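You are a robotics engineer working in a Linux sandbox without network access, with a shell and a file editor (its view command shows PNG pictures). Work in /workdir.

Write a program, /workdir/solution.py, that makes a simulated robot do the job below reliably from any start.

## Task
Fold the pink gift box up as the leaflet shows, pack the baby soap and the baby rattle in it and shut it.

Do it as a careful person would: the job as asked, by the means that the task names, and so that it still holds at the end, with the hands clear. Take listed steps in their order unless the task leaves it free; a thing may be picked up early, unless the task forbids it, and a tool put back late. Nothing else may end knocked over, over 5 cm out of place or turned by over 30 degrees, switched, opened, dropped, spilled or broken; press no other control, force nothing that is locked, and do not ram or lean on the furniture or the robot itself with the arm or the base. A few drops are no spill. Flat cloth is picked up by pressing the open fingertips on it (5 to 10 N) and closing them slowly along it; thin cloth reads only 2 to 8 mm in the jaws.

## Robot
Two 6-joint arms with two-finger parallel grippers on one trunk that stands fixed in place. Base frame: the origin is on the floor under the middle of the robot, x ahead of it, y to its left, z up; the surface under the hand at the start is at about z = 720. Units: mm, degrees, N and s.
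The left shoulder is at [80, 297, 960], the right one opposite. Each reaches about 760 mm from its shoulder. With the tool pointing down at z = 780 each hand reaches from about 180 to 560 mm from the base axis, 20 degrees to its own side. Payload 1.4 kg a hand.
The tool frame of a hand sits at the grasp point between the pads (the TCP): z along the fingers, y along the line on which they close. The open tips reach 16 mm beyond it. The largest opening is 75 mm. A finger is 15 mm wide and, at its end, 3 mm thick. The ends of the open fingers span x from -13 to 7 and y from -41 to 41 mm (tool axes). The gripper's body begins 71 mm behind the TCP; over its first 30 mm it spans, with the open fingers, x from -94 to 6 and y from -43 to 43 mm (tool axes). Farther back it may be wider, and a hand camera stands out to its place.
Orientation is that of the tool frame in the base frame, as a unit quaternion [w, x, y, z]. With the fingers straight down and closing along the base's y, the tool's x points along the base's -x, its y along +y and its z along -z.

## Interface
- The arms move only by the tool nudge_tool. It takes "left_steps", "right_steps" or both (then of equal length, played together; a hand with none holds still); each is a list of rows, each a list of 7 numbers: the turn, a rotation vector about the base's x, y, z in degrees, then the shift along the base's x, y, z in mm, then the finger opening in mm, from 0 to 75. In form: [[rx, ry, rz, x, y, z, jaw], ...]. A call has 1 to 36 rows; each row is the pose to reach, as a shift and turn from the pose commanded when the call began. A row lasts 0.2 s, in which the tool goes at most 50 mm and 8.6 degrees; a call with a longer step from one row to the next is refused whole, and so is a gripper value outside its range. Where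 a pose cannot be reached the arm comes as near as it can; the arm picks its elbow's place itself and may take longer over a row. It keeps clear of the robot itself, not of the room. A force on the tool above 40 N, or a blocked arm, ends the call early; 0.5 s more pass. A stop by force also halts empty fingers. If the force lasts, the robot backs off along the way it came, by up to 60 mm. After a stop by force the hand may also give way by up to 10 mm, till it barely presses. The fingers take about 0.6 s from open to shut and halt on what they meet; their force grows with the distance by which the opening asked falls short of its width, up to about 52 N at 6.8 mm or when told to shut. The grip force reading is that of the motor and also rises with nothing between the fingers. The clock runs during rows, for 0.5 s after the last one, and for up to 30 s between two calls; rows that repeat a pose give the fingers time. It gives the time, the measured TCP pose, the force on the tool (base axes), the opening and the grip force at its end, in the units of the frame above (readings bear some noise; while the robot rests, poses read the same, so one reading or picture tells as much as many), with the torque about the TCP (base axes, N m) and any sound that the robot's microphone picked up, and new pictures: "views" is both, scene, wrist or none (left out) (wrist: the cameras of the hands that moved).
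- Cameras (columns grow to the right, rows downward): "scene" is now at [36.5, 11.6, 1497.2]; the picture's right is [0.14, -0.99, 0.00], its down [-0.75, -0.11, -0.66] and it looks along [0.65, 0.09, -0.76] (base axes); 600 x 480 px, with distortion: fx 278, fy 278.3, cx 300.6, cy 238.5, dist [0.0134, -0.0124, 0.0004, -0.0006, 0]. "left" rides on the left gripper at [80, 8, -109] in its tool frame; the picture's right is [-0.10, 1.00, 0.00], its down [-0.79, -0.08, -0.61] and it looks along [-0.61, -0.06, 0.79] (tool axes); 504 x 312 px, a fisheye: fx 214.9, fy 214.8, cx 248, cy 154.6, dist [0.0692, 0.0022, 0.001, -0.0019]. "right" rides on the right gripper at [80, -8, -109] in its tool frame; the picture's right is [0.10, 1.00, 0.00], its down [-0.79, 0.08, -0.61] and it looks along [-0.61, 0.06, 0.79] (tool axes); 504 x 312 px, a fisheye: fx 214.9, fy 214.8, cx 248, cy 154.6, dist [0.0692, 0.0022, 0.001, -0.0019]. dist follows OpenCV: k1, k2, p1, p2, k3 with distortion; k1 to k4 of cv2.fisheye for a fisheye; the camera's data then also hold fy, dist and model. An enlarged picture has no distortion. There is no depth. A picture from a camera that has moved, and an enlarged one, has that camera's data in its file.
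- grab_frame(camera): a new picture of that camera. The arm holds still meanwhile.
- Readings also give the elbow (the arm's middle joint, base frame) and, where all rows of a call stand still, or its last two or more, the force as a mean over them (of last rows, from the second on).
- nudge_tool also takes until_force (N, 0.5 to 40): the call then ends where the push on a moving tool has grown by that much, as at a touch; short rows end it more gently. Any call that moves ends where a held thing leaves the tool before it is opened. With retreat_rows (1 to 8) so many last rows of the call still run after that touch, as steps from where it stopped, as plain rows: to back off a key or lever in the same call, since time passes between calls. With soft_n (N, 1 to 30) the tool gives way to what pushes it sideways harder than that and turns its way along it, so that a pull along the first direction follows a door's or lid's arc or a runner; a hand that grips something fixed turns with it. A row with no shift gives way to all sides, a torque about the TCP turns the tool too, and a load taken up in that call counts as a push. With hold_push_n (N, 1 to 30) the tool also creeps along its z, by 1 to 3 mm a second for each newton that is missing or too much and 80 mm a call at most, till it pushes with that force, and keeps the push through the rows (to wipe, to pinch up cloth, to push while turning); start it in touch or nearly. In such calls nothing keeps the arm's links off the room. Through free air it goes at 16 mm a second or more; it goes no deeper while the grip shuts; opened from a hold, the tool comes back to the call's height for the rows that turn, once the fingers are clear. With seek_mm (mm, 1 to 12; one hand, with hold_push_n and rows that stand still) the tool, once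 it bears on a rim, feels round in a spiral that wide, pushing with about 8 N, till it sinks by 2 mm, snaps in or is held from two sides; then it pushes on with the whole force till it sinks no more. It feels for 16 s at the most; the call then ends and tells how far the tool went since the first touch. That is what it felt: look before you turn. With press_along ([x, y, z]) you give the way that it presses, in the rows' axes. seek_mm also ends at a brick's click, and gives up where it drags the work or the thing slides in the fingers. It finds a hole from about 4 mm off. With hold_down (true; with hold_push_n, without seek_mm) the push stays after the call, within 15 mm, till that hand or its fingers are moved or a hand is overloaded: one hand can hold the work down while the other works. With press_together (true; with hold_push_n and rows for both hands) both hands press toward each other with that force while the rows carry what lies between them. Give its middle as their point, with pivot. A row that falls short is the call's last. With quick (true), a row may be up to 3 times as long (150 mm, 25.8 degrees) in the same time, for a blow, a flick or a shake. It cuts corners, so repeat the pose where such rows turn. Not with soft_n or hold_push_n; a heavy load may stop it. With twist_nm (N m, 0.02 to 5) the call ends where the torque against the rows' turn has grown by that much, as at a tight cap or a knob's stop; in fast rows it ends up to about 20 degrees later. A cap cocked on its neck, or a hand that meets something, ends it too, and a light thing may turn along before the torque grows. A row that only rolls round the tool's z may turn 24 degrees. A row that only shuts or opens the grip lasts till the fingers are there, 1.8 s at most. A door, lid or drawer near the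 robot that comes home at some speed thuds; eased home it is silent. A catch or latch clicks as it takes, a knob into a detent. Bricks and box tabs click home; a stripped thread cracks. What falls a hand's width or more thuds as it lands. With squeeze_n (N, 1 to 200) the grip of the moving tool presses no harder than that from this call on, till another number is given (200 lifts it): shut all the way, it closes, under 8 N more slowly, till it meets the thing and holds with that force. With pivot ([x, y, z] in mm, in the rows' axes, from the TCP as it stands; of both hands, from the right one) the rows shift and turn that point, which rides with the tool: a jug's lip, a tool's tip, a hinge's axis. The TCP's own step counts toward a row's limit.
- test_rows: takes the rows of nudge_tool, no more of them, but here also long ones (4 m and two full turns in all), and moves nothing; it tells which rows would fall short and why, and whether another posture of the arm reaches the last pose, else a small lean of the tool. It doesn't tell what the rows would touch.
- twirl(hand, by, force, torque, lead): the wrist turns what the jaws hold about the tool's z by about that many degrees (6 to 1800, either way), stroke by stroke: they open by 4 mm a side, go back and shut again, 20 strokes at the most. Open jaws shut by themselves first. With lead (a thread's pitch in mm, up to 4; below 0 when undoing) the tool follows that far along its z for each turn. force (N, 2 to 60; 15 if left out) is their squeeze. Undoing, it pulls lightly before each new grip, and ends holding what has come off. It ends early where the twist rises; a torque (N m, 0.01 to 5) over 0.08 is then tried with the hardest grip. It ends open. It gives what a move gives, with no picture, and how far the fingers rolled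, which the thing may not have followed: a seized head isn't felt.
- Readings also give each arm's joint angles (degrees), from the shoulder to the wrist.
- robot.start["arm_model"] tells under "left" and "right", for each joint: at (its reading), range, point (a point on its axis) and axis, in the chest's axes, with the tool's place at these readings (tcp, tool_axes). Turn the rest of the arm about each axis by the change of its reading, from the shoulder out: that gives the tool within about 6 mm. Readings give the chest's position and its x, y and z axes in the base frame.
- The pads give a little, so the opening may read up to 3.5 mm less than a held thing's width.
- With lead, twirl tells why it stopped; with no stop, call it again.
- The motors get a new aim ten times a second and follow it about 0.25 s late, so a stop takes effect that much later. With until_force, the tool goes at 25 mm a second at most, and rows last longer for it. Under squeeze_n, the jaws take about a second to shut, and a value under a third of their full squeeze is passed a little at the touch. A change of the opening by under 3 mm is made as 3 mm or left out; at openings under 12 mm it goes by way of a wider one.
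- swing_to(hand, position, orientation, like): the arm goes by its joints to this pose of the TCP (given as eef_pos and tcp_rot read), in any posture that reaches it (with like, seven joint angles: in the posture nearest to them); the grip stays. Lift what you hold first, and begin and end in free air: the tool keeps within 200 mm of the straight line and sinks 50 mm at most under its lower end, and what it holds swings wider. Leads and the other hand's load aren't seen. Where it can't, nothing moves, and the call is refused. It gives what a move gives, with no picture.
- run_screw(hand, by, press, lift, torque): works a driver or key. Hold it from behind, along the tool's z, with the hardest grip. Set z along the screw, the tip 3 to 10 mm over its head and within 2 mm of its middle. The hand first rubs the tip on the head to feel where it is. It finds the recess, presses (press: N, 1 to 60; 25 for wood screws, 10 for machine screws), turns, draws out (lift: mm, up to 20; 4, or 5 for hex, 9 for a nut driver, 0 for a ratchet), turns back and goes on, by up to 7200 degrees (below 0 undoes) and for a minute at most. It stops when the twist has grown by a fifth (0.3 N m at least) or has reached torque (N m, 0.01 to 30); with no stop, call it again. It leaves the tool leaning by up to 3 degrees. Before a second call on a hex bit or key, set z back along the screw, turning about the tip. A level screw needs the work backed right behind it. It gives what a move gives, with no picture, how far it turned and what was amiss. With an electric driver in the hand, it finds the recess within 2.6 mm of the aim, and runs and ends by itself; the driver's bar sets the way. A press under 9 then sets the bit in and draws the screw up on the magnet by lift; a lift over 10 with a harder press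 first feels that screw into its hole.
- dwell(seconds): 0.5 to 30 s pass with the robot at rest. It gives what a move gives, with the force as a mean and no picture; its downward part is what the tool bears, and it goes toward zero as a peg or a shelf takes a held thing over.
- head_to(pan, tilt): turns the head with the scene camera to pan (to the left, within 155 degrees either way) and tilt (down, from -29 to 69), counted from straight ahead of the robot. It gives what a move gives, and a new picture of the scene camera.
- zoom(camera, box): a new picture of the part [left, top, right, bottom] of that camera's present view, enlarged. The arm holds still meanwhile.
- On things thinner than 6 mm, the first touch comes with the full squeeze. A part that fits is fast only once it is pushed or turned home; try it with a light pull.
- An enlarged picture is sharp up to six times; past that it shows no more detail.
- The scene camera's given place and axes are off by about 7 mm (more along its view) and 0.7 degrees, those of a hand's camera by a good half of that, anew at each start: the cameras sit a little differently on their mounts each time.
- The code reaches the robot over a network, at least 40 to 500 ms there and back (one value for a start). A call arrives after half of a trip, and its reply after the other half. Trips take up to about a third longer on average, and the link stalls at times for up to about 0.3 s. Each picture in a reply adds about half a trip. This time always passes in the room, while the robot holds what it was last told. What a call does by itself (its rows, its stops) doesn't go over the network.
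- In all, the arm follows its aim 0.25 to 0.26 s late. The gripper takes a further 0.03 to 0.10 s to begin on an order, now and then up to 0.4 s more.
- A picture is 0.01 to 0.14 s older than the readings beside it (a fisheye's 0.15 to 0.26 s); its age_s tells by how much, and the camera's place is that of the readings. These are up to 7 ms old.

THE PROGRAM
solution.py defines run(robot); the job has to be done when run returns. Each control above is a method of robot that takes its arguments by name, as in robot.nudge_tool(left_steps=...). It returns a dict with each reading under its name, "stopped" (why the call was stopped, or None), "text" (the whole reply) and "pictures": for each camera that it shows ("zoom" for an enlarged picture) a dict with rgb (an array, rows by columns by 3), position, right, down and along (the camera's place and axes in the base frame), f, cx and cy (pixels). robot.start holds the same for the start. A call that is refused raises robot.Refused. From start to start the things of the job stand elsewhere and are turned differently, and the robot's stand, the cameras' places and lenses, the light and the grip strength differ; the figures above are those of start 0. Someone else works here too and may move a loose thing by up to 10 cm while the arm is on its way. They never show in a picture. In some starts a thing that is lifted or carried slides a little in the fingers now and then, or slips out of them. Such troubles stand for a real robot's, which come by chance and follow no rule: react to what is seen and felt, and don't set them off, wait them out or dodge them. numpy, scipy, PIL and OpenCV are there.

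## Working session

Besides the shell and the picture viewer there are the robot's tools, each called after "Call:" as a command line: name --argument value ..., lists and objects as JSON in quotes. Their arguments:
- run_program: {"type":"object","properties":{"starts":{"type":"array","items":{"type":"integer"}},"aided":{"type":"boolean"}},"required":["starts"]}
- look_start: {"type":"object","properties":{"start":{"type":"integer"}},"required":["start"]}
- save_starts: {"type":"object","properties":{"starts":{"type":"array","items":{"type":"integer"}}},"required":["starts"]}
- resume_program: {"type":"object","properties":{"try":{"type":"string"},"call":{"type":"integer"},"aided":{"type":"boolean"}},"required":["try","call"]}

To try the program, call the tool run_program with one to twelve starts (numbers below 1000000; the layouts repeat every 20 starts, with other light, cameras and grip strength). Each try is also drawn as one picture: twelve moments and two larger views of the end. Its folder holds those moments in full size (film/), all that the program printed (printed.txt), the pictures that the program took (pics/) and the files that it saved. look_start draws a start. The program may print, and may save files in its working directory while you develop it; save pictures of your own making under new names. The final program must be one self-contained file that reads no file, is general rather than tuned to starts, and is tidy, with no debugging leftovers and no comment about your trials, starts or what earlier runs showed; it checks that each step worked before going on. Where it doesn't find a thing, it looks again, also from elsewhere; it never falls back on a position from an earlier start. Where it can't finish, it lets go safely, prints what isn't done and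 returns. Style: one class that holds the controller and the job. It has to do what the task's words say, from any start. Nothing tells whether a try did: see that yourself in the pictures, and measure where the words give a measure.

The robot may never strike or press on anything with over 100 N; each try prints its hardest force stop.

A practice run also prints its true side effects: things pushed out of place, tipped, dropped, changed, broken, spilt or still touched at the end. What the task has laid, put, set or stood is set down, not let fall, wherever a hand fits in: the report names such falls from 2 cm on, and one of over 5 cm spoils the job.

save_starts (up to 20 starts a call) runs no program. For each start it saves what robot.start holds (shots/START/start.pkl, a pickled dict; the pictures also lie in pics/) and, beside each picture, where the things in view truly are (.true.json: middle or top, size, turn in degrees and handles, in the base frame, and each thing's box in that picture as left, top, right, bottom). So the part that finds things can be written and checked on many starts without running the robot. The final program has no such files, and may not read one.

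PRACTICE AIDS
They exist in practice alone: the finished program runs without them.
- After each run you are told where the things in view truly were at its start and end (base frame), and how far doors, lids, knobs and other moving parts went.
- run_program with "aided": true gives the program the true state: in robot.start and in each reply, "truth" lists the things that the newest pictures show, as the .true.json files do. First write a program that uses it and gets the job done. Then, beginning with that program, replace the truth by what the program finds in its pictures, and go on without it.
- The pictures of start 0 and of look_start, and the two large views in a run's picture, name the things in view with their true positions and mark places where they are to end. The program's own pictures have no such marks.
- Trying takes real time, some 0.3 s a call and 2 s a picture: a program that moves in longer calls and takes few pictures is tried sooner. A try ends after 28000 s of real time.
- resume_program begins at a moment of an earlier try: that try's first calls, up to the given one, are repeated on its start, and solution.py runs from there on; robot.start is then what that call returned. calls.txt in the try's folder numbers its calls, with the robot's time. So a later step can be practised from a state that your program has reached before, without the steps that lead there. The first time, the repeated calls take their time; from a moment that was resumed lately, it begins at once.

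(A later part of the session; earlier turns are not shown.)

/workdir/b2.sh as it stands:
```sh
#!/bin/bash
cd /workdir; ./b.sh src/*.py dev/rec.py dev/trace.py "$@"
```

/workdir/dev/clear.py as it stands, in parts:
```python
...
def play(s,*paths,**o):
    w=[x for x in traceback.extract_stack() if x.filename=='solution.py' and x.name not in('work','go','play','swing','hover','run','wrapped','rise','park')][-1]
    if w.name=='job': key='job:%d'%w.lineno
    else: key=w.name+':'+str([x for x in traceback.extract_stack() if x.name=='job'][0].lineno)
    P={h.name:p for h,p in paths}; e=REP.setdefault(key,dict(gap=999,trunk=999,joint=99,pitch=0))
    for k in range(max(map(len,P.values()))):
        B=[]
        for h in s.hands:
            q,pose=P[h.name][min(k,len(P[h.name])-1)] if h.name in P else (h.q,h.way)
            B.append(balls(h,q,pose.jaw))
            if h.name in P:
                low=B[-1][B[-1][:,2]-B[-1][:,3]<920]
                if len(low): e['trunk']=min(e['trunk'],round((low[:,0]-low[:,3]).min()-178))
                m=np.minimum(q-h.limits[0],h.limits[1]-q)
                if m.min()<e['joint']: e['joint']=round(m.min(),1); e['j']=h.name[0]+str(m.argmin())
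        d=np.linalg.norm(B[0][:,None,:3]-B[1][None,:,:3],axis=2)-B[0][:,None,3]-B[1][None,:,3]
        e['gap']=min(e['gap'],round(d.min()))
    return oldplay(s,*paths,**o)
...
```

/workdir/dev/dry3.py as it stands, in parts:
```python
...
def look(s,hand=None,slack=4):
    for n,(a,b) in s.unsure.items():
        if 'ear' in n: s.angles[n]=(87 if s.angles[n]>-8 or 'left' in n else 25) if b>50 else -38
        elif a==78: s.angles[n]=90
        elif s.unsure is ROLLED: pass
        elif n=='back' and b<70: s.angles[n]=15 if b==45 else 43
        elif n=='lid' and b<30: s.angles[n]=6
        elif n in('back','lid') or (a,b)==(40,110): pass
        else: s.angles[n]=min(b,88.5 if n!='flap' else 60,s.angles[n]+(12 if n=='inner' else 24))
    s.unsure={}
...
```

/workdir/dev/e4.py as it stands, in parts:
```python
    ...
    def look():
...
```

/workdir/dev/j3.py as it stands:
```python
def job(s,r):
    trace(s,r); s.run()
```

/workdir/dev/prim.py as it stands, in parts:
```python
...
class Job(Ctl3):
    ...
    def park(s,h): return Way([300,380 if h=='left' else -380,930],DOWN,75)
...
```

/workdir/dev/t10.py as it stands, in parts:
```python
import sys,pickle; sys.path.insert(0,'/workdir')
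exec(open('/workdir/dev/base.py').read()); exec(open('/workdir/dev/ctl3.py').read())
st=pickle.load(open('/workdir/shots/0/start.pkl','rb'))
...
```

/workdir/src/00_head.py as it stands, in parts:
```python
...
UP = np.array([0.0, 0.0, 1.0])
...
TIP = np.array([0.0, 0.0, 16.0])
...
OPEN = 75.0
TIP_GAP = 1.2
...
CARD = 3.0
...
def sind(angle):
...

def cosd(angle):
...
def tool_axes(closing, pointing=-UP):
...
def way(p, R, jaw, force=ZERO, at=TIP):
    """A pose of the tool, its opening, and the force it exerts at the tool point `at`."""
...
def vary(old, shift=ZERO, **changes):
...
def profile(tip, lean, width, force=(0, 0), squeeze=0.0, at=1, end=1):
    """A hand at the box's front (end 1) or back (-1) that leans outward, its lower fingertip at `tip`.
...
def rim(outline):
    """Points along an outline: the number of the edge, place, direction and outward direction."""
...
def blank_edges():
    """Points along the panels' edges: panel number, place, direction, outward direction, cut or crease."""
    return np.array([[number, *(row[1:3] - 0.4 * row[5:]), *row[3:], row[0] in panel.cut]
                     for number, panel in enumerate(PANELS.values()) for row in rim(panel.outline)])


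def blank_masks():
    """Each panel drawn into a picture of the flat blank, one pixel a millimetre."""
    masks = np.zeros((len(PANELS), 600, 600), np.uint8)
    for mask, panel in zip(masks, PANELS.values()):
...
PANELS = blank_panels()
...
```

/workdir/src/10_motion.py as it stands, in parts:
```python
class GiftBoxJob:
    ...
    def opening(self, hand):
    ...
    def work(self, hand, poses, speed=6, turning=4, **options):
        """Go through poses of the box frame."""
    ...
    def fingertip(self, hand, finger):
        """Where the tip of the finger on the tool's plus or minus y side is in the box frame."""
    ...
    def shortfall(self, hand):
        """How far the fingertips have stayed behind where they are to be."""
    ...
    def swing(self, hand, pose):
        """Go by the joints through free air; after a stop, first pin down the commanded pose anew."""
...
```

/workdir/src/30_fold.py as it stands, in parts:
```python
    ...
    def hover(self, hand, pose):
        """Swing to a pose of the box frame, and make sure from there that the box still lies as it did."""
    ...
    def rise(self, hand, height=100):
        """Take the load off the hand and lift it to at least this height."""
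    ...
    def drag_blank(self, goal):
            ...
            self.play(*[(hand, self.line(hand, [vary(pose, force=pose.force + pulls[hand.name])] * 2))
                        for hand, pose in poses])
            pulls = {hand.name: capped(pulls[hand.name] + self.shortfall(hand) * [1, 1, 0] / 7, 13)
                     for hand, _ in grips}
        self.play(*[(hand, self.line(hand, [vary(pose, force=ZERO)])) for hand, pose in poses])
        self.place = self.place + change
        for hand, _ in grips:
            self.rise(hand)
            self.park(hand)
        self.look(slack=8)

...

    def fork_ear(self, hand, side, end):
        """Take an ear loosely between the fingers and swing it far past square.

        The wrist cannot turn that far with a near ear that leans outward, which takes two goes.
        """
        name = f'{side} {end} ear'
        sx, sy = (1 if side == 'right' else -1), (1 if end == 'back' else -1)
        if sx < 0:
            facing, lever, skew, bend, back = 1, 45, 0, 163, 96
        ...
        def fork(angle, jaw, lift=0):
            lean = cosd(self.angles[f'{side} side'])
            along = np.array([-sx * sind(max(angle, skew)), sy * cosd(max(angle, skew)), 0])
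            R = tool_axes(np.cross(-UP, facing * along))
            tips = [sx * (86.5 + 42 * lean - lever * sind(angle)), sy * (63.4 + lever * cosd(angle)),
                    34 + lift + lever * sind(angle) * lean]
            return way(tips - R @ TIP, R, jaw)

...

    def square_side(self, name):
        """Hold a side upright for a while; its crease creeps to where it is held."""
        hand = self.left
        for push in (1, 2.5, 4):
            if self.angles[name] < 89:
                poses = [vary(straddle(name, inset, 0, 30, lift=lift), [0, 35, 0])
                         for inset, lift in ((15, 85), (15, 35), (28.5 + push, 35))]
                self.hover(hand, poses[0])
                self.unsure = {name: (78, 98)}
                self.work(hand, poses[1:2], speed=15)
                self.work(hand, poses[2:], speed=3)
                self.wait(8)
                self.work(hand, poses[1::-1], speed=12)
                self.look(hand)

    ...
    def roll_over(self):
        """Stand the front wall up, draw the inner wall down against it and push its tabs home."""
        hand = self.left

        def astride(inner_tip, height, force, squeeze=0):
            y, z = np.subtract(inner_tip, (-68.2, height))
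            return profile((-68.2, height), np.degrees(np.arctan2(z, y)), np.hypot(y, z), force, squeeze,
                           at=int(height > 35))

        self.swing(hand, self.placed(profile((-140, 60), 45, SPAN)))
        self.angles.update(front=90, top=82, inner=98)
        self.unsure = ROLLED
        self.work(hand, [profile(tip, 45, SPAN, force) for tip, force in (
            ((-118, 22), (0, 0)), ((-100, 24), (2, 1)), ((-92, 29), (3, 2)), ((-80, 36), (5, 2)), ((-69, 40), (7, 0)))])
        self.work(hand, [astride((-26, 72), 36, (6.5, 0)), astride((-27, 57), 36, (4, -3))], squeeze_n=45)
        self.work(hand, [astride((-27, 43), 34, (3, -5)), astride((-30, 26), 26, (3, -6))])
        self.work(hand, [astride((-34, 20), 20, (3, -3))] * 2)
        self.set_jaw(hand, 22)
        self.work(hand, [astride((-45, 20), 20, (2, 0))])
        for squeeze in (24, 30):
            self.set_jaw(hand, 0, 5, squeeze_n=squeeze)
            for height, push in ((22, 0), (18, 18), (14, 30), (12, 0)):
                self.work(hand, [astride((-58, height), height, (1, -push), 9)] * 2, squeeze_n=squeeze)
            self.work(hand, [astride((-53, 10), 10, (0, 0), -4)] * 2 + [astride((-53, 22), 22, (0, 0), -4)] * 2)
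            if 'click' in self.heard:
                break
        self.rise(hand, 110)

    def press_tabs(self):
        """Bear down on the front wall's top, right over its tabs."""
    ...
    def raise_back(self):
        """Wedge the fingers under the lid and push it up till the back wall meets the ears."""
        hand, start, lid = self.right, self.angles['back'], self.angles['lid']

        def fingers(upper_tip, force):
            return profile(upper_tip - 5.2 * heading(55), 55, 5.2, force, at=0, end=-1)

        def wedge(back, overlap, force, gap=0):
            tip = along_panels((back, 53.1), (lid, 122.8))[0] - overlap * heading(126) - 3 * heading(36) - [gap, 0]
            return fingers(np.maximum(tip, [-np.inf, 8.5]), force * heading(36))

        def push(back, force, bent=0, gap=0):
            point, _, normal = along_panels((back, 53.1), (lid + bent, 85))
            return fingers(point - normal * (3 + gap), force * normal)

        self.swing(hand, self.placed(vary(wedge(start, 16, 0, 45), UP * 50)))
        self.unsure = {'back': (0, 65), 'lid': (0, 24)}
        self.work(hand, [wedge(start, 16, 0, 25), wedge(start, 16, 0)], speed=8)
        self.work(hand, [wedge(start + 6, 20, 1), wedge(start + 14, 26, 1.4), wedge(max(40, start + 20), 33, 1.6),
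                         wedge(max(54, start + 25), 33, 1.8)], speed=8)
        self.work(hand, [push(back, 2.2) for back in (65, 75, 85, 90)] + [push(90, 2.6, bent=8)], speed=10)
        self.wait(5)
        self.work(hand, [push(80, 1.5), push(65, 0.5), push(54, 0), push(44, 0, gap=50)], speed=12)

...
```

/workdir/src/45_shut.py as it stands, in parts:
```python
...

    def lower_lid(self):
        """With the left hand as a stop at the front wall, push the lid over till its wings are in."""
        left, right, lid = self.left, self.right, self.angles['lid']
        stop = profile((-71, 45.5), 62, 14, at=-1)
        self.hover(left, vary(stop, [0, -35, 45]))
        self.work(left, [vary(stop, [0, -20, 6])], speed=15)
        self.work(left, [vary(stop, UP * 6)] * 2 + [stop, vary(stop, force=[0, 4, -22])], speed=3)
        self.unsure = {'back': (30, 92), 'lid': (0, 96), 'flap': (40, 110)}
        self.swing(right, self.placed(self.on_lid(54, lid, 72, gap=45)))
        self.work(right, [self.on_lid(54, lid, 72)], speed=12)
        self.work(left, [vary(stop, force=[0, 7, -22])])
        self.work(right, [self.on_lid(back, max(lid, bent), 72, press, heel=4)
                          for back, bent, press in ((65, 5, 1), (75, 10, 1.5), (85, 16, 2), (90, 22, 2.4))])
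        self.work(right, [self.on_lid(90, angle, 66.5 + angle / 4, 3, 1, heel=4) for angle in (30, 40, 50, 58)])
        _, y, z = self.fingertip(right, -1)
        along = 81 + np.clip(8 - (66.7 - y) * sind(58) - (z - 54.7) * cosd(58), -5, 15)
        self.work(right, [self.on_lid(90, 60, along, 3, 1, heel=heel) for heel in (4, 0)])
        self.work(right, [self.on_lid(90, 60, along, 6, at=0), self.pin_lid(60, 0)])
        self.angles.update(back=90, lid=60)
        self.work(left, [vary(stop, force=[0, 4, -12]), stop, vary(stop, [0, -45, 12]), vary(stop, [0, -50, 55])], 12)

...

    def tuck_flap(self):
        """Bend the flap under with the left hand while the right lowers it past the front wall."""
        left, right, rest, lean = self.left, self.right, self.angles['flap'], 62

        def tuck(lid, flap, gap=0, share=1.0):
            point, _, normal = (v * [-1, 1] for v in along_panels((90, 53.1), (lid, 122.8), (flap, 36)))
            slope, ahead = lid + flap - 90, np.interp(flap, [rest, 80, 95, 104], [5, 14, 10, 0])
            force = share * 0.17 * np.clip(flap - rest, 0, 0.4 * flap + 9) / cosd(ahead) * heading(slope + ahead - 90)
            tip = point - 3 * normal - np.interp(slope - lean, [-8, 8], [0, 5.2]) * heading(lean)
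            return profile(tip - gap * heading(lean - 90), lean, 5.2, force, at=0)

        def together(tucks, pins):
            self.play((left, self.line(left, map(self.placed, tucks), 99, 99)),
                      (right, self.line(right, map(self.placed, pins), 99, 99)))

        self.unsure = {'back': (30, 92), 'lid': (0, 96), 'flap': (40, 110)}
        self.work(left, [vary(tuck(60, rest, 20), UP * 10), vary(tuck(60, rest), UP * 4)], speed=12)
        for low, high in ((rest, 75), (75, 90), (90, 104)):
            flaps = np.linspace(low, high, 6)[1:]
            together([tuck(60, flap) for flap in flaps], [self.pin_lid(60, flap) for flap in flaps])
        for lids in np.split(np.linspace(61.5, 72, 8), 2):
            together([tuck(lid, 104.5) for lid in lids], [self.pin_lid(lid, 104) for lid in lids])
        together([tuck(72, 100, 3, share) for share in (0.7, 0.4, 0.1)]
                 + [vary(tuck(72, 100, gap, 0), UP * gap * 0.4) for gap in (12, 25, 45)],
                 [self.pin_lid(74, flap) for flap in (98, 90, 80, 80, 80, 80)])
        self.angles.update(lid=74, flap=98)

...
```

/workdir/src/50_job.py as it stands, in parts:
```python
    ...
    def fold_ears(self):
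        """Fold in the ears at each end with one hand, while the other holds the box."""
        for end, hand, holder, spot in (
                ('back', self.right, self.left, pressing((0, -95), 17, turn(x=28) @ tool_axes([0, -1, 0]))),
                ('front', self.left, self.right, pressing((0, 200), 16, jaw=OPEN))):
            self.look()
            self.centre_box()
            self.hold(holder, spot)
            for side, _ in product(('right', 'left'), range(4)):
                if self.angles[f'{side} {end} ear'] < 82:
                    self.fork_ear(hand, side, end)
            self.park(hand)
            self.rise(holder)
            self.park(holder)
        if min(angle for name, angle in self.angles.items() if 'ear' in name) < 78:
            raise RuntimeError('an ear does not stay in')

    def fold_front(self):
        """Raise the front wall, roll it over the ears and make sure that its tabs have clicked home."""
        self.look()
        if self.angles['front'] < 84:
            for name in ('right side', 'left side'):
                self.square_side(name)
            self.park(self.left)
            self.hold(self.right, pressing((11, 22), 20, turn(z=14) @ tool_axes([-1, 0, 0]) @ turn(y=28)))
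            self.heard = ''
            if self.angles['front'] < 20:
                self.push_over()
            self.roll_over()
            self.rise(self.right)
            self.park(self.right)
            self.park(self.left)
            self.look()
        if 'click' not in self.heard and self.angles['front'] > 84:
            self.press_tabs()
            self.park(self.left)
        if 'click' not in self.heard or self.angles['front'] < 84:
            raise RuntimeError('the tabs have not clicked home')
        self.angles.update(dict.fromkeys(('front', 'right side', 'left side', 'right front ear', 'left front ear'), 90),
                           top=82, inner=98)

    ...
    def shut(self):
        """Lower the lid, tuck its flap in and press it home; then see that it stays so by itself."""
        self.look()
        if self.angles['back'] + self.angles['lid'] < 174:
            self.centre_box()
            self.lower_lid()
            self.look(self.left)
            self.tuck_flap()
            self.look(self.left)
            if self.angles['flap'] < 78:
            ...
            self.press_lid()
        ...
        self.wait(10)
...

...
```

```bash
cd /workdir
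cat > /tmp/p.py <<'E'
import sys; sys.path.insert(0,'/workdir/dev'); from sub import sub
sub('/workdir/src/00_head.py',
('''    """Points along the panels' edges: panel number, place, direction, outward direction, cut or crease."""
    return np.array([[number, *(row[1:3] - 0.4 * row[5:]), *row[3:], row[0] in panel.cut]
                     for number, panel in enumerate(PANELS.values()) for row in rim(panel.outline)])
''','''    """Points along the panels' edges: panel number, place, direction, outward direction, cut or crease.

    An ear's lower edge is left out, since it looks just like the edge of the wall beside it.
    """
    return np.array([[number, *(row[1:3] - 0.4 * row[5:]), *row[3:], row[0] in panel.cut]
                     for number, (name, panel) in enumerate(PANELS.items()) for row in rim(panel.outline)
                     if row[0] or 'ear' not in name])
'''))
sub('/workdir/src/30_fold.py',(("    def fork_ear(","    def square_side"),'''    def at_ear(self, name, angle, lever, jaw, lift=0, facing=1, skew=0):
        """The fingers either side of where an ear would be at this angle, `lever` from its crease."""
        sx, sy = np.sign(PANELS[name].outline[0])
        lean, yaw = cosd(self.angles[PANELS[name].parent]), np.clip(angle, skew, 163)
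        R = tool_axes(np.cross(-UP, facing * np.array([-sx * sind(yaw), sy * cosd(yaw), 0])))
        tips = [sx * (86.5 + 42 * lean - lever * sind(angle)), sy * (63.4 + lever * cosd(angle)),
                34 + lift + lever * sind(angle) * lean]
        return way(tips - R @ TIP, R, jaw)

    def reach_down(self, hand, name, pose):
        """Bring the fingers down round an ear; tells whether they have got there."""
        self.hover(hand, vary(pose, UP * 55))
        self.unsure = {PANELS[name].parent: (78, 98), name: (-50, 115)}
        self.work(hand, [vary(pose, UP * 55), pose], speed=12)
        return self.shortfall(hand)[2] > -8

    def fork_ear(self, hand, name):
        """Take an ear loosely between the fingers and swing it far past square.

        The wrist cannot turn that far with a near ear that leans outward, which takes two goes.
        """
        start = self.angles[name]
        if 'left' in name:
            facing, lever, skew, bend, back = 1, 45, 0, 163, 96
        elif start < -8:
            facing, lever, skew, bend, back = 1, 45, 0, 58, 30
        else:
            facing, lever, skew, bend, back = -1, 36, 32, 163, 96

        def fork(angle, jaw):
            return self.at_ear(name, angle, lever, jaw, 0, facing, skew)

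        if self.reach_down(hand, name, fork(start, 44)):
            start = max(start, skew)
            self.work(hand, [fork(start, 6)] * 2)
            self.work(hand, [fork(angle, 6) for angle in np.r_[np.linspace(start, bend, 10), bend, bend,
                                                               np.linspace(bend, back, 6)]], 12, 7.5)
            self.work(hand, [fork(back - 12, 26)], turning=7.5)

    def pinch_ear(self, hand, name, bend):
        """Take the corner between an ear and its side in the fingers and squeeze it together."""
        def pinch(angle, reach):
            half = 90 - angle / 2
            jaw = min(OPEN, 2 * reach * sind(half) + CARD / cosd(half) - TIP_GAP)
            return self.at_ear(name, 180 - half, reach * cosd(half) - 6, jaw, facing=1 if 'left' in name else -1)

        start = self.angles[name]
        if self.reach_down(hand, name, vary(pinch(start, 26), jaw=OPEN)):
            poses = [pinch(*stage) for stage in np.linspace((start, 30), (bend, 42), 10)]
            self.work(hand, poses + poses[-1:], squeeze_n=25)
            self.work(hand, poses[-2:0:-2] + [vary(pinch(85, 26), jaw=OPEN)], 10, 6)

    def fold_ear(self, hand, name):
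        bend = 158
        for _ in range(7):
            if self.angles[name] > 85:
                return
            if self.angles[name] < 62:
                self.fork_ear(hand, name)
            else:
                self.pinch_ear(hand, name, bend)
                bend = min(bend + 5, 172)
            self.rise(hand, 105)
            self.look(hand)
        raise RuntimeError(f'the {name} does not stay in')

'''),("    def at_ear(self, name, angle, lever, jaw, lift=0, facing=1, skew=0)","    def at_ear(self, name, angle, lever, jaw, facing, skew=0)"),("34 + lift + lever","34 + lever"),("jaw, 0, facing, skew)","jaw, facing, skew)"),("facing=1 if","1 if"),
("'lid': (0, 24)}","'lid': (0, 50)}"),("if 'click' in self.heard:\n                break","if 'click' in self.heard or shut:\n                break"),
("            self.work(hand, [astride((-53, 10)","            shut = self.opening(hand) < 11 and self.fingertip(hand, 1)[2] > 10\n            self.work(hand, [astride((-53, 10)"))
sub('/workdir/src/50_job.py',(("            for side, _ in product(('right', 'left'), range(4))","            self.park(hand)"),"""            for side in ('right', 'left'):
                self.fold_ear(hand, f'{side} {end} ear')
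"""),(("        if min(angle for name","\n    def fold_front"),""),
("        if 'click' not in self.heard and self.angles['front'] > 84:\n            self.press_tabs()\n            self.park(self.left)\n",
 "        if self.heard.count('click') < 2 and self.angles['front'] > 84:\n            self.press_tabs()\n            self.park(self.left)\n"),
("""            self.look(self.left)
            self.tuck_flap()""","""            self.look(self.left)
            self.check_pin()
            self.tuck_flap()"""))
sub('/workdir/src/45_shut.py',(("    def lower_lid(","        self.swing(right,"),'''    def set_stop(self):
        """Bear down on the front wall with the upper finger of the left hand, the lower one before the wall."""
        hand, stop = self.left, profile((-72, 36.5), 62, 24, at=-1)
        self.hover(hand, vary(stop, [0, -35, 50]))
        for _ in range(3):
            self.work(hand, [vary(stop, [0, -20, 7])], speed=15)
            self.work(hand, [vary(stop, UP * 7)] * 2 + [stop, vary(stop, force=[0, 2, -10])], speed=3)
            if self.shortfall(hand)[2] < 8:
                self.work(hand, [vary(stop, force=[0, 4, -22])])
            if self.shortfall(hand)[2] < 8:
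                return stop
            self.work(hand, [vary(stop, [0, -20, -10])])
            stop = vary(stop, [0, 3, 0])
        raise RuntimeError('the left hand slips off the front wall')

    def lower_lid(self):
        """With the left hand as a stop at the front wall, push the lid over till its wings are in."""
        left, right, lid = self.left, self.right, self.angles['lid']
        stop = self.set_stop()
        self.unsure = {'back': (30, 92), 'lid': (0, 96), 'flap': (10, 80)}
'''),("vary(stop, [0, -45, 12]), vary(stop, [0, -50, 55])","vary(stop, [0, -45, 15]), vary(stop, [0, -50, 62])"),
("    def tuck_flap(self):",'''    def check_pin(self):
        """Make sure that the right hand's rear finger is on the lid and that the lid is still half open."""
        if self.fingertip(self.right, 1)[2] < 51 or self.fingertip(self.right, -1)[2] < 85:
            raise RuntimeError('the right hand has slipped on the lid')

    def tuck_flap(self):'''),
("""'flap': (40, 110)}
        self.work(left, [vary(tuck""","""'flap': (0, 110)}
        self.work(left, [vary(tuck"""),
("for flap in flaps])\n        for lids","for flap in flaps])\n            if high < 100:\n                self.check_pin()\n        for lids"))
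E
python3 /tmp/p.py; for d in runs/049_start{4,9} runs/048_start{0,8,15}; do echo "== $d"; grep -h 'tuck_flap' $d/trace.txt | sed 's/  */ /g' | cut -c1-170; done
```

```text
== runs/049_start4
905 1622 tuck_flap:1365 l [ 5 -75 102][ 5 -72 107] j4 g0 F[ 0 -1 1] [369. 39. 178.] eFR=89.6 
906 1624 tuck_flap:1368 l [ 3 -68 89][ 3 -65 94] j4 g0 F[ 0 -1 2] r [-1 -5 96][-1 61 59] j75 g0 F[3 2 4] [369. 39. 178.] flap=75 
907 1625 tuck_flap:1368 l [ 3 -59 82][ 3 -57 87] j4 g0 F[ 1 -3 3] r [ 0 -6 96][ 0 60 58] j75 g0 F[3 4 7] [369. 39. 178.] flap=90 
908 1627 tuck_flap:1368 l [ 7 -50 74][ 7 -47 79] j4 g0 F[-1 -3 2] r [ 1 -7 96][ 0 59 58] j75 g0 F[ 1 7 14] [369. 39. 178.] flap=109.2 
909 1629 tuck_flap:1370 l [ 3 -50 63][ 3 -48 68] j4 g0 F[ 4 -1 2] r [ 0 -11 90][ 0 58 58] j75 g0 F[ 2 8 19] [369. 39. 178.] lid=64.9 flap=112.2 
910 1630 tuck_flap:1370 l [ 2 -51 57][ 2 -49 61] j4 g0 F[ 3 -2 3] r [ 0 -14 81][ 0 58 58] j75 g0 F[ 2 7 19] [369. 39. 178.] lid=71.2 flap=114 
911 1632 tuck_flap:1371 l [ -3 -99 96][ -3 -96 101] j4 g0 F[-1 1 -2] r [ 0 -12 76][ 0 62 56] j75 g0 F[ 3 4 10] [369. 39. 178.] eBL=89.5 back=87.7 lid=77.1 flap=96.1 eBR=8
== runs/049_start9
854 1513 tuck_flap:1365 l [ 6 -73 103][ 6 -71 107] j4 g0 F[ 0 -1 1] [ 376. 35. -179.] 
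855 1515 tuck_flap:1368 l [ 3 -67 90][ 3 -64 94] j4 g0 F[-1 -2 3] r [ 2 -6 95][ 1 60 58] j75 g0 F[-3 -1 6] [ 376. 35. -179.] flap=75.9 
856 1516 tuck_flap:1368 l [ 3 -58 83][ 3 -56 88] j4 g0 F[ 0 -3 3] r [ 1 -6 96][ 1 60 58] j75 g0 F[-2 0 9] [ 376. 35. -179.] flap=91.5 
857 1518 tuck_flap:1368 l [ 7 -49 75][ 7 -47 79] j4 g0 F[-1 -3 2] r [ 2 -6 96][ 1 60 58] j75 g0 F[ 0 5 14] [ 376. 35. -179.] flap=110 
858 1519 tuck_flap:1370 l [ 2 -51 64][ 2 -48 68] j4 g0 F[ 4 -1 2] r [ 2 -11 89][ 2 58 57] j75 g0 F[ 3 8 19] [ 376. 35. -179.] flap=112.2 lid=65.1 
859 1521 tuck_flap:1370 l [ 2 -51 55][ 2 -49 60] j3 g0 F[ 3 -2 3] r [ 1 -13 80][ 1 59 56] j75 g0 F[ 3 7 20] [ 376. 35. -179.] flap=113.7 lid=71 
860 1523 tuck_flap:1371 l [ -4 -101 95][ -4 -98 100] j4 g0 F[ 0 -1 -2] r [ 0 -13 77][ 0 60 56] j75 g0 F[ 2 2 11] [ 376. 35. -179.] flap=98.2 eBR=89.6 back=89.4 lid=74.7 e
== runs/048_start0
684 1306 tuck_flap:1156 l [ 4 -73 104][ 4 -70 109] j5 g0 F[ 0 -1 2] [ 378. 39. -180.] eFR=89.6 
685 1308 tuck_flap:1159 l [ 2 -67 89][ 2 -64 94] j5 g0 F[ 0 -1 2] r [ 0 -7 98][ 0 59 59] j75 g0 F[ 4 3 10] [ 378. 39. -180.] lid=60.8 flap=75.5 
686 1309 tuck_flap:1159 l [ 4 -58 81][ 4 -55 86] j5 g0 F[ 0 -3 3] r [ 1 -8 98][ 1 58 60] j75 g0 F[ 5 5 13] [ 378. 39. -179.] lid=61.5 flap=91.1 
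687 1311 tuck_flap:1159 l [ 6 -53 74][ 6 -50 80] j5 g0 F[ 0 -6 3] r [ 2 -8 97][ 2 58 59] j75 g0 F[ 4 8 17] [ 378. 39. -179.] lid=67.9 flap=107.4 
688 1313 tuck_flap:1161 l [ 2 -53 64][ 2 -50 69] j5 g0 F[ 3 -2 2] r [ 2 -12 90][ 2 57 59] j75 g0 F[ 4 9 20] [ 378. 39. -180.] lid=68.8 flap=110.8 
689 1314 tuck_flap:1161 l [ 2 -51 57][ 2 -49 62] j5 g0 F[ 3 -4 3] r [ 1 -14 82][ 1 58 58] j75 g0 F[ 4 7 20] [ 378. 39. -180.] lid=71.6 flap=114.1 
690 1316 tuck_flap:1162 l [ -2 -100 95][ -2 -97 100] j5 g0 F[ 0 1 -1] r [ 0 -15 78][ 0 58 57] j75 g0 F[ 3 3 10] [ 378. 39. -180.] back=90 lid=73.9 flap=99 
== runs/048_start8
727 1463 tuck_flap:1156 l [ 2 -72 104][ 2 -70 109] j4 g0 F[0 0 2] [376. 37. 180.] eFL=89.6 eFR=89.6 
728 1464 tuck_flap:1159 l [ 2 -67 89][ 2 -64 94] j4 g0 F[-1 -2 2] r [ 0 -5 96][ 0 61 58] j75 g0 F[ 4 5 10] [376. 37. 180.] flap=75.7 lid=60.3 
729 1466 tuck_flap:1159 l [ 2 -59 81][ 2 -56 85] j4 g0 F[ 1 -2 3] r [ 0 -5 96][ 0 61 59] j75 g0 F[ 2 5 12] [376. 37. 180.] flap=90.8 lid=61 
730 1468 tuck_flap:1159 l [ 5 -50 74][ 5 -47 79] j4 g0 F[-2 -4 2] r [ 1 -5 96][ 1 61 58] j75 g0 F[ 1 9 20] [376. 37. 180.] flap=110.2 
731 1470 tuck_flap:1161 l [ 6 -50 63][ 6 -48 68] j4 g0 F[ 5 -2 3] r [ 0 -9 90][ 1 60 58] j75 g0 F[ 3 9 19] [376. 38. 180.] flap=113 lid=64.5 
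732 1471 tuck_flap:1161 l [ 5 -49 56][ 5 -47 61] j4 g0 F[ 4 -3 3] r [ 0 -12 82][ 0 60 58] j75 g0 F[ 3 8 19] [376. 38. 180.] flap=116.4 lid=70.8 
733 1473 tuck_flap:1162 l [ 0 -97 93][ 0 -95 98] j4 g0 F[ 0 1 -2] r [ -1 -13 79][ 0 60 57] j75 g0 F[ 3 3 10] [376. 38. 180.] flap=99.5 lid=73.2 
== runs/048_start15
788 1691 tuck_flap:1156 l [ 4 -75 103][ 4 -72 108] j4 g0 F[-1 -1 2] [ 380. 45. -180.] 
789 1693 tuck_flap:1159 l [ 4 -67 89][ 4 -64 94] j4 g0 F[ 0 -2 3] r [ 1 -5 95][ 0 61 57] j75 g0 F[3 3 5] [ 380. 45. -180.] flap=75 
790 1695 tuck_flap:1159 l [ 4 -59 81][ 4 -56 86] j4 g0 F[ 0 -3 3] r [ 2 -6 94][ 1 60 57] j75 g0 F[3 5 7] [ 380. 45. -180.] flap=90.1 
791 1697 tuck_flap:1159 l [ 5 -51 75][ 5 -48 80] j4 g0 F[ 0 -3 3] r [ 2 -6 94][ 2 60 56] j75 g0 F[ 2 7 13] [ 380. 45. -180.] flap=107.4 
792 1699 tuck_flap:1161 l [ 4 -51 64][ 4 -48 69] j4 g0 F[ 3 -1 2] r [ 2 -9 86][ 1 60 56] j75 g0 F[ 2 7 18] [ 380. 45. -180.] flap=111.8 lid=65.6 
793 1701 tuck_flap:1161 l [ 3 -51 56][ 3 -49 61] j4 g0 F[ 4 -3 3] r [ 1 -13 79][ 1 60 55] j75 g0 F[ 3 7 17] [ 380. 45. -180.] flap=114 lid=71.5 
794 1703 tuck_flap:1162 l [ -1 -98 95][ -1 -96 100] j4 g0 F[ 0 1 -2] r [ 1 -10 75][ 0 63 55] j75 g0 F[2 4 9] [ 380. 45. -180.] flap=94.4 eBR=89.4 lid=78.8 back=86.3 eBL=8
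```

```bash
cd /workdir && cat > /tmp/p.py <<'E'
import sys; sys.path.insert(0,'/workdir/dev'); from sub import sub
sub('/workdir/src/45_shut.py',("        if self.fingertip(self.right, 1)[2] < 51 or self.fingertip(self.right, -1)[2] < 85:","        rear, front = self.fingertip(self.right, 1), self.fingertip(self.right, -1)\n        if rear[1] > 67 or rear[2] < 51 or front[2] < 85:"))
sub('/workdir/dev/dry3.py',("(87 if s.angles[n]>-8 or 'left' in n else 25)","(88 if s.angles[n]>60 else 74 if s.angles[n]>-8 or 'left' in n else 25)"))
sub('/workdir/dev/clear.py',("    if w.name=='job': key='job:%d'%w.lineno\n    else: key=w.name+':'+str([x for x in traceback.extract_stack() if x.name=='job'][0].lineno)","    key=w.name+':'+paths[0][0].name+str(sum(v>85 for k,v in s.angles.items() if 'ear' in k))"))
E
python3 /tmp/p.py; ./b2.sh dev/j3.py; python3 dev/dry3.py 4 /workdir/dev/clear.py; grep 'pinch_ear\|reach_down\|set_stop' /tmp/dry4/trace.txt | cut -c1-100 | sed 's/  */ /g' | grep -v LOOK
```

```text
4 PLAN baby soap (50, array([  0. , -14.7,  19.3]), array([ -7.9,  -7.9, -89.8]), array([382.5, 390. ,  90. ]), array([ 0.,  0., 32.]))
306 PLAN baby soap (50, array([ -2.5, -14.8,  24. ]), array([ -0.8, -14.9, -88.8]), array([410. ,  57.5, 360. ]), array([ 0. ,  0. , 77.5]))
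325 PLAN baby rattle (52, array([ 0. ,  0. , 18.5]), array([  -0.,   -0., -125.]), array([335.,  11., 160.]), array([  0. ,   0. , 192.5]))
356 TROUBLE RuntimeError('the right hand has slipped on the lid') ['shut:1555', 'check_pin:1400']
376 TROUBLE RuntimeError('the right hand has slipped on the lid') ['shut:1555', 'check_pin:1400']
396 TROUBLE RuntimeError('the right hand has slipped on the lid') ['shut:1555', 'check_pin:1400']
416 TROUBLE RuntimeError('the right hand has slipped on the lid') ['shut:1555', 'check_pin:1400']
436 TROUBLE RuntimeError('the right hand has slipped on the lid') ['shut:1555', 'check_pin:1400']
Trouble in the step "shut the lid": the right hand has slipped on the lid
   at call 356
Trouble in the step "shut the lid": the right hand has slipped on the lid
   at call 376
Trouble in the step "shut the lid": the right hand has slipped on the lid
   at call 396
Trouble in the step "shut the lid": the right hand has slipped on the lid
   at call 416
Trouble in the step "shut the lid": the right hand has slipped on the lid
   at call 436
Not done: shut the lid
ok 4 971.0999999999983
get_bearings:left0 {'gap': 539, 'trunk': 171, 'joint': np.float64(17.6), 'pitch': 0, 'j': 'l3'}
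get_bearings:right0 {'gap': 545, 'trunk': 999, 'joint': np.float64(8.9), 'pitch': 0, 'j': 'r3'}
pick_up:left0 {'gap': 470, 'trunk': 125, 'joint': np.float64(22.7), 'pitch': 0, 'j': 'l3'}
touch_down:left0 {'gap': 496, 'trunk': 93, 'joint': np.float64(43.0), 'pitch': 0, 'j': 'l3'}
set_jaw:left0 {'gap': 506, 'trunk': 93, 'joint': np.float64(50.6), 'pitch': 0, 'j': 'l3'}
put_down:left0 {'gap': 526, 'trunk': 93, 'joint': np.float64(48.4), 'pitch': 0, 'j': 'l3'}
carry:left0 {'gap': 565, 'trunk': 83, 'joint': np.float64(20.4), 'pitch': 0, 'j': 'l3'}
hold:left0 {'gap': 244, 'trunk': 39, 'joint': np.float64(21.1), 'pitch': 0, 'j': 'l3'}
drag_blank:left0 {'gap': 241, 'trunk': 18, 'joint': np.float64(20.4), 'pitch': 0, 'j': 'l3'}
hold:right0 {'gap': 240, 'trunk': 14, 'joint': np.float64(22.1), 'pitch': 0, 'j': 'r3'}
drag_blank:right0 {'gap': 469, 'trunk': 89, 'joint': np.float64(20.4), 'pitch': 0, 'j': 'r3'}
fold_up:left0 {'gap': 321, 'trunk': 22, 'joint': np.float64(15.6), 'pitch': 0, 'j': 'l3'}
land:left0 {'gap': 323, 'trunk': 21, 'joint': np.float64(18.7), 'pitch': 0, 'j': 'l3'}
pinch_up:left0 {'gap': 328, 'trunk': 22, 'joint': np.float64(14.9), 'pitch': 0, 'j': 'l3'}
sweep_over:left0 {'gap': 328, 'trunk': 39, 'joint': np.float64(2.0), 'pitch': 0, 'j': 'l3'}
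fold_sides:left0 {'gap': 397, 'trunk': 127, 'joint': np.float64(20.4), 'pitch': 0, 'j': 'l3'}
reach_down:right0 {'gap': 81, 'trunk': 28, 'joint': np.float64(21.3), 'pitch': 0, 'j': 'r5'}
fork_ear:right0 {'gap': 54, 'trunk': 38, 'joint': np.float64(19.4), 'pitch': 0, 'j': 'r5'}
fold_ear:right0 {'gap': 78, 'trunk': 34, 'joint': np.float64(34.6), 'pitch': 0, 'j': 'r3'}
pinch_ear:right0 {'gap': 58, 'trunk': 29, 'joint': np.float64(41.3), 'pitch': 0, 'j': 'r3'}
reach_down:right1 {'gap': 88, 'trunk': 103, 'joint': np.float64(9.7), 'pitch': 0, 'j': 'r3'}
fork_ear:right1 {'gap': 46, 'trunk': 133, 'joint': np.float64(9.4), 'pitch': 0, 'j': 'r5'}
fold_ear:right1 {'gap': 92, 'trunk': 133, 'joint': np.float64(17.9), 'pitch': 0, 'j': 'r3'}
pinch_ear:right1 {'gap': 51, 'trunk': 184, 'joint': np.float64(10.6), 'pitch': 0, 'j': 'r5'}
fold_ears:right2 {'gap': 145, 'trunk': 152, 'joint': np.float64(18.0), 'pitch': 0, 'j': 'r3'}
fold_ears:left2 {'gap': 497, 'trunk': 90, 'joint': np.float64(20.4), 'pitch': 0, 'j': 'l3'}
hold:right2 {'gap': 465, 'trunk': 90, 'joint': np.float64(22.5), 'pitch': 0, 'j': 'r3'}
reach_down:left2 {'gap': 131, 'trunk': 28, 'joint': np.float64(22.3), 'pitch': 0, 'j': 'l3'}
fork_ear:left2 {'gap': 100, 'trunk': 39, 'joint': np.float64(9.5), 'pitch': 0, 'j': 'l5'}
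fold_ear:left2 {'gap': 127, 'trunk': 34, 'joint': np.float64(41.3), 'pitch': 0, 'j': 'l3'}
pinch_ear:left2 {'gap': 102, 'trunk': 29, 'joint': np.float64(50.9), 'pitch': 0, 'j': 'l3'}
reach_down:left3 {'gap': 123, 'trunk': 102, 'joint': np.float64(23.3), 'pitch': 0, 'j': 'l3'}
fork_ear:left3 {'gap': 70, 'trunk': 132, 'joint': np.float64(17.8), 'pitch': 0, 'j': 'l5'}
fold_ear:left3 {'gap': 135, 'trunk': 132, 'joint': np.float64(26.8), 'pitch': 0, 'j': 'l3'}
pinch_ear:left3 {'gap': 77, 'trunk': 184, 'joint': np.float64(19.1), 'pitch': 0, 'j': 'l5'}
fold_ears:left4 {'gap': 162, 'trunk': 133, 'joint': np.float64(20.4), 'pitch': 0, 'j': 'l3'}
fold_ears:right4 {'gap': 465, 'trunk': 90, 'joint': np.float64(20.4), 'pitch': 0, 'j': 'r3'}
fold_front:left4 {'gap': 437, 'trunk': 127, 'joint': np.float64(20.4), 'pitch': 0, 'j': 'l3'}
hold:right4 {'gap': 304, 'trunk': 117, 'joint': np.float64(8.3), 'pitch': 0, 'j': 'r5'}
push_over:left4 {'gap': 16, 'trunk': 81, 'joint': np.float64(22.8), 'pitch': 0, 'j': 'l3'}
roll_over:left4 {'gap': 9, 'trunk': 90, 'joint': np.float64(34.2), 'pitch': 0, 'j': 'l3'}
set_jaw:left4 {'gap': 19, 'trunk': 90, 'joint': np.float64(24.9), 'pitch': 0, 'j': 'l4'}
fold_front:right4 {'gap': 9, 'trunk': 115, 'joint': np.float64(8.3), 'pitch': 0, 'j': 'r5'}
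fold_up:right4 {'gap': 398, 'trunk': 26, 'joint': np.float64(20.4), 'pitch': 0, 'j': 'r3'}
land:right4 {'gap': 397, 'trunk': 28, 'joint': np.float64(28.3), 'pitch': 0, 'j': 'r3'}
pinch_up:right4 {'gap': 403, 'trunk': 34, 'joint': np.float64(17.6), 'pitch': 0, 'j': 'r3'}
sweep_over:right4 {'gap': 386, 'trunk': 49, 'joint': np.float64(7.3), 'pitch': 0, 'j': 'r3'}
fold_wings_and_flap:right4 {'gap': 427, 'trunk': 78, 'joint': np.float64(20.4), 'pitch': 0, 'j': 'r3'}
clamp_front:left4 {'gap': 420, 'trunk': 90, 'joint': np.float64(21.8), 'pitch': 0, 'j': 'l3'}
lift_lid:right4 {'gap': 93, 'trunk': 79, 'joint': np.float64(10.4), 'pitch': 0, 'j': 'r3'}
raise_back:right4 {'gap': 67, 'trunk': 90, 'joint': np.float64(31.8), 'pitch': 0, 'j': 'r4'}
unclamp:left4 {'gap': 213, 'trunk': 90, 'joint': np.float64(34.4), 'pitch': 0, 'j': 'l3'}
fold_back:left4 {'gap': 241, 'trunk': 127, 'joint': np.float64(20.4), 'pitch': 0, 'j': 'l3'}
fold_back:right4 {'gap': 525, 'trunk': 81, 'joint': np.float64(20.4), 'pitch': 0, 'j': 'r3'}
pick_up:left4 {'gap': 558, 'trunk': 79, 'joint': np.float64(24.6), 'pitch': 0, 'j': 'l3'}
touch_down:left4 {'gap': 326, 'trunk': 93, 'joint': np.float64(51.7), 'pitch': 0, 'j': 'l3'}
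put_down:left4 {'gap': 324, 'trunk': 105, 'joint': np.float64(49.9), 'pitch': 0, 'j': 'l3'}
carry:left4 {'gap': 356, 'trunk': 125, 'joint': np.float64(20.4), 'pitch': 0, 'j': 'l3'}
pick_up:right4 {'gap': 568, 'trunk': 136, 'joint': np.float64(17.5), 'pitch': 0, 'j': 'r3'}
touch_down:right4 {'gap': 260, 'trunk': 65, 'joint': np.float64(7.4), 'pitch': 0, 'j': 'r3'}
set_jaw:right4 {'gap': 133, 'trunk': 65, 'joint': np.float64(40.9), 'pitch': 0, 'j': 'r3'}
put_down:right4 {'gap': 260, 'trunk': 65, 'joint': np.float64(5.0), 'pitch': 0, 'j': 'r3'}
carry:right4 {'gap': 301, 'trunk': 150, 'joint': np.float64(6.0), 'pitch': 0, 'j': 'r3'}
set_stop:left4 {'gap': 490, 'trunk': 83, 'joint': np.float64(23.2), 'pitch': 0, 'j': 'l3'}
lower_lid:right4 {'gap': 62, 'trunk': 77, 'joint': np.float64(23.8), 'pitch': 0, 'j': 'r3'}
lower_lid:left4 {'gap': 63, 'trunk': 90, 'joint': np.float64(24.7), 'pitch': 0, 'j': 'l4'}
let_go:left4 {'gap': 102, 'trunk': 85, 'joint': np.float64(20.4), 'pitch': 0, 'j': 'l3'}
let_go:right4 {'gap': 136, 'trunk': 90, 'joint': np.float64(20.4), 'pitch': 0, 'j': 'r3'}
127 247 reach_down:1010 r [137 99 89][ 92 100 89] j44 g0 F[1 0 1] [277. -57. 143.] 
128 248 reach_down:1012 r [137 99 34][ 92 100 34] j44 g0 F[1 0 1] [277. -57. 143.] 
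133 263 reach_down:1010 r [53 84 88][ 92 108 89] j44 g0 F[1 0 1] [277. -57. 143.] 
134 265 reach_down:1012 r [52 85 35][ 90 109 35] j44 g0 F[1 0 1] [277. -57. 143.] 
139 278 reach_down:1010 r [100 27 89][55 88 89] j75 g0 F[1 0 1] [277. -57. 143.] 
140 280 reach_down:1012 r [101 28 35][55 89 35] j75 g0 F[1 0 1] [277. -57. 143.] 
141 284 pinch_ear:1048 r [87 26 34][69 32 34] j18 g0 F[1 0 1] [277. -57. 143.] 
142 286 pinch_ear:1049 r [105 27 33][53 83 34] j75 g0 F[1 0 1] [277. -57. 143.] 
144 291 reach_down:1010 r [-92 97 89][-138 97 89] j44 g0 F[1 0 1] [277. -57. 143.] 
145 293 reach_down:1012 r [-93 100 34][-138 100 34] j44 g0 F[1 0 1] [277. -57. 143.] 
151 308 reach_down:1010 r [-101 26 90][-56 87 90] j75 g0 F[1 0 1] [277. -57. 143.] 
152 310 reach_down:1012 r [-102 28 35][-56 89 35] j75 g0 F[1 0 1] [277. -57. 143.] 
153 314 pinch_ear:1048 r [-90 27 35][-72 32 35] j18 g0 F[1 0 1] [277. -57. 143.] 
154 316 pinch_ear:1049 r [-103 26 35][-52 82 35] j75 g0 F[1 0 1] [277. -57. 143.] 
162 337 reach_down:1010 l [ 91 -100 90][136 -99 89] j44 g0 F[ 0 -1 0] [277. -57. 143.] 
163 338 reach_down:1012 l [ 91 -100 35][136 -99 34] j44 g0 F[ 0 -1 0] [277. -57. 143.] 
168 353 reach_down:1010 l [ 91 -108 89][ 53 -83 89] j44 g0 F[ 0 -1 0] [277. -57. 143.] 
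169 355 reach_down:1012 l [ 90 -108 35][ 52 -85 35] j44 g0 F[ 0 -1 0] [277. -57. 143.] 
174 368 reach_down:1010 l [ 56 -89 89][101 -28 89] j75 g0 F[ 0 -1 0] [277. -57. 143.] 
175 369 reach_down:1012 l [ 55 -89 35][101 -28 35] j75 g0 F[ 0 -1 0] [277. -57. 143.] 
176 374 pinch_ear:1048 l [ 69 -32 34][ 88 -26 34] j18 g0 F[ 0 -1 0] [277. -57. 143.] 
177 376 pinch_ear:1049 l [ 53 -83 34][105 -27 34] j75 g0 F[ 0 -1 0] [277. -57. 143.] 
179 381 reach_down:1010 l [-137 -97 90][-92 -97 90] j44 g0 F[ 0 -1 0] [277. -57. 143.] 
180 382 reach_down:1012 l [-137 -100 35][ -92 -100 35] j44 g0 F[ 0 -1 0] [277. -57. 143.] 
186 398 reach_down:1010 l [-56 -87 90][-101 -26 90] j75 g0 F[ 0 -1 0] [277. -57. 143.] 
187 399 reach_down:1012 l [-56 -89 35][-102 -28 35] j75 g0 F[ 0 -1 0] [277. -57. 143.] 
188 404 pinch_ear:1048 l [-72 -32 35][-90 -27 35] j18 g0 F[ 0 -1 0] [277. -57. 143.] 
189 406 pinch_ear:1049 l [-52 -82 35][-104 -26 35] j75 g0 F[ 0 -1 0] [277. -57. 143.] 
345 773 set_stop:1361 l [ 0 -108 87][ 0 -97 108] j23 g0 F[ 0 -1 0] [277. -57. 143.] 
346 774 set_stop:1363 l [ -1 -93 44][ -1 -82 65] j23 g0 F[ 0 -1 0] [277. -57. 143.] 
347 777 set_stop:1364 l [ 0 -72 40][ 0 -61 62] j23 g0 F[ 0 -1 0] [277. -57. 143.] 
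348 779 set_stop:1366 l [ 0 -70 44][ 0 -60 66] j23 g0 F[ 0 -1 0] [277. -57. 143.] 
365 813 set_stop:1361 l [ 0 -108 87][ 0 -97 108] j23 g0 F[ 0 -1 0] [277. -57. 143.] 
366 814 set_stop:1363 l [ -1 -93 44][ -1 -82 65] j23 g0 F[ 0 -1 0] [277. -57. 143.] 
367 817 set_stop:1364 l [ 0 -72 40][ 0 -61 62] j23 g0 F[ 0 -1 0] [277. -57. 143.] 
368 819 set_stop:1366 l [ 0 -70 44][ 0 -60 66] j23 g0 F[ 0 -1 0] [277. -57. 143.] 
385 853 set_stop:1361 l [ 0 -108 87][ 0 -97 108] j23 g0 F[ 0 -1 0] [277. -57. 143.] 
386 854 set_stop:1363 l [ -1 -93 44][ -1 -82 65] j23 g0 F[ 0 -1 0] [277. -57. 143.] 
387 858 set_stop:1364 l [ 0 -72 40][ 0 -61 62] j23 g0 F[ 0 -1 0] [277. -57. 143.] 
388 859 set_stop:1366 l [ 0 -70 44][ 0 -60 66] j23 g0 F[ 0 -1 0] [277. -57. 143.] 
405 893 set_stop:1361 l [ 0 -108 87][ 0 -97 108] j23 g0 F[ 0 -1 0] [277. -57. 143.] 
406 895 set_stop:1363 l [ -1 -93 44][ -1 -82 65] j23 g0 F[ 0 -1 0] [277. -57. 143.] 
407 898 set_stop:1364 l [ 0 -72 40][ 0 -61 62] j23 g0 F[ 0 -1 0] [277. -57. 143.] 
408 899 set_stop:1366 l [ 0 -70 44][ 0 -60 66] j23 g0 F[ 0 -1 0] [277. -57. 143.] 
425 933 set_stop:1361 l [ 0 -108 87][ 0 -97 108] j23 g0 F[ 0 -1 0] [277. -57. 143.] 
426 935 set_stop:1363 l [ -1 -93 44][ -1 -82 65] j23 g0 F[ 0 -1 0] [277. -57. 143.] 
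427 938 set_stop:1364 l [ 0 -72 40][ 0 -61 62] j23 g0 F[ 0 -1 0] [277. -57. 143.] 
428 939 set_stop:1366 l [ 0 -70 44][ 0 -60 66] j23 g0 F[ 0 -1 0] [277. -57. 143.] 
```

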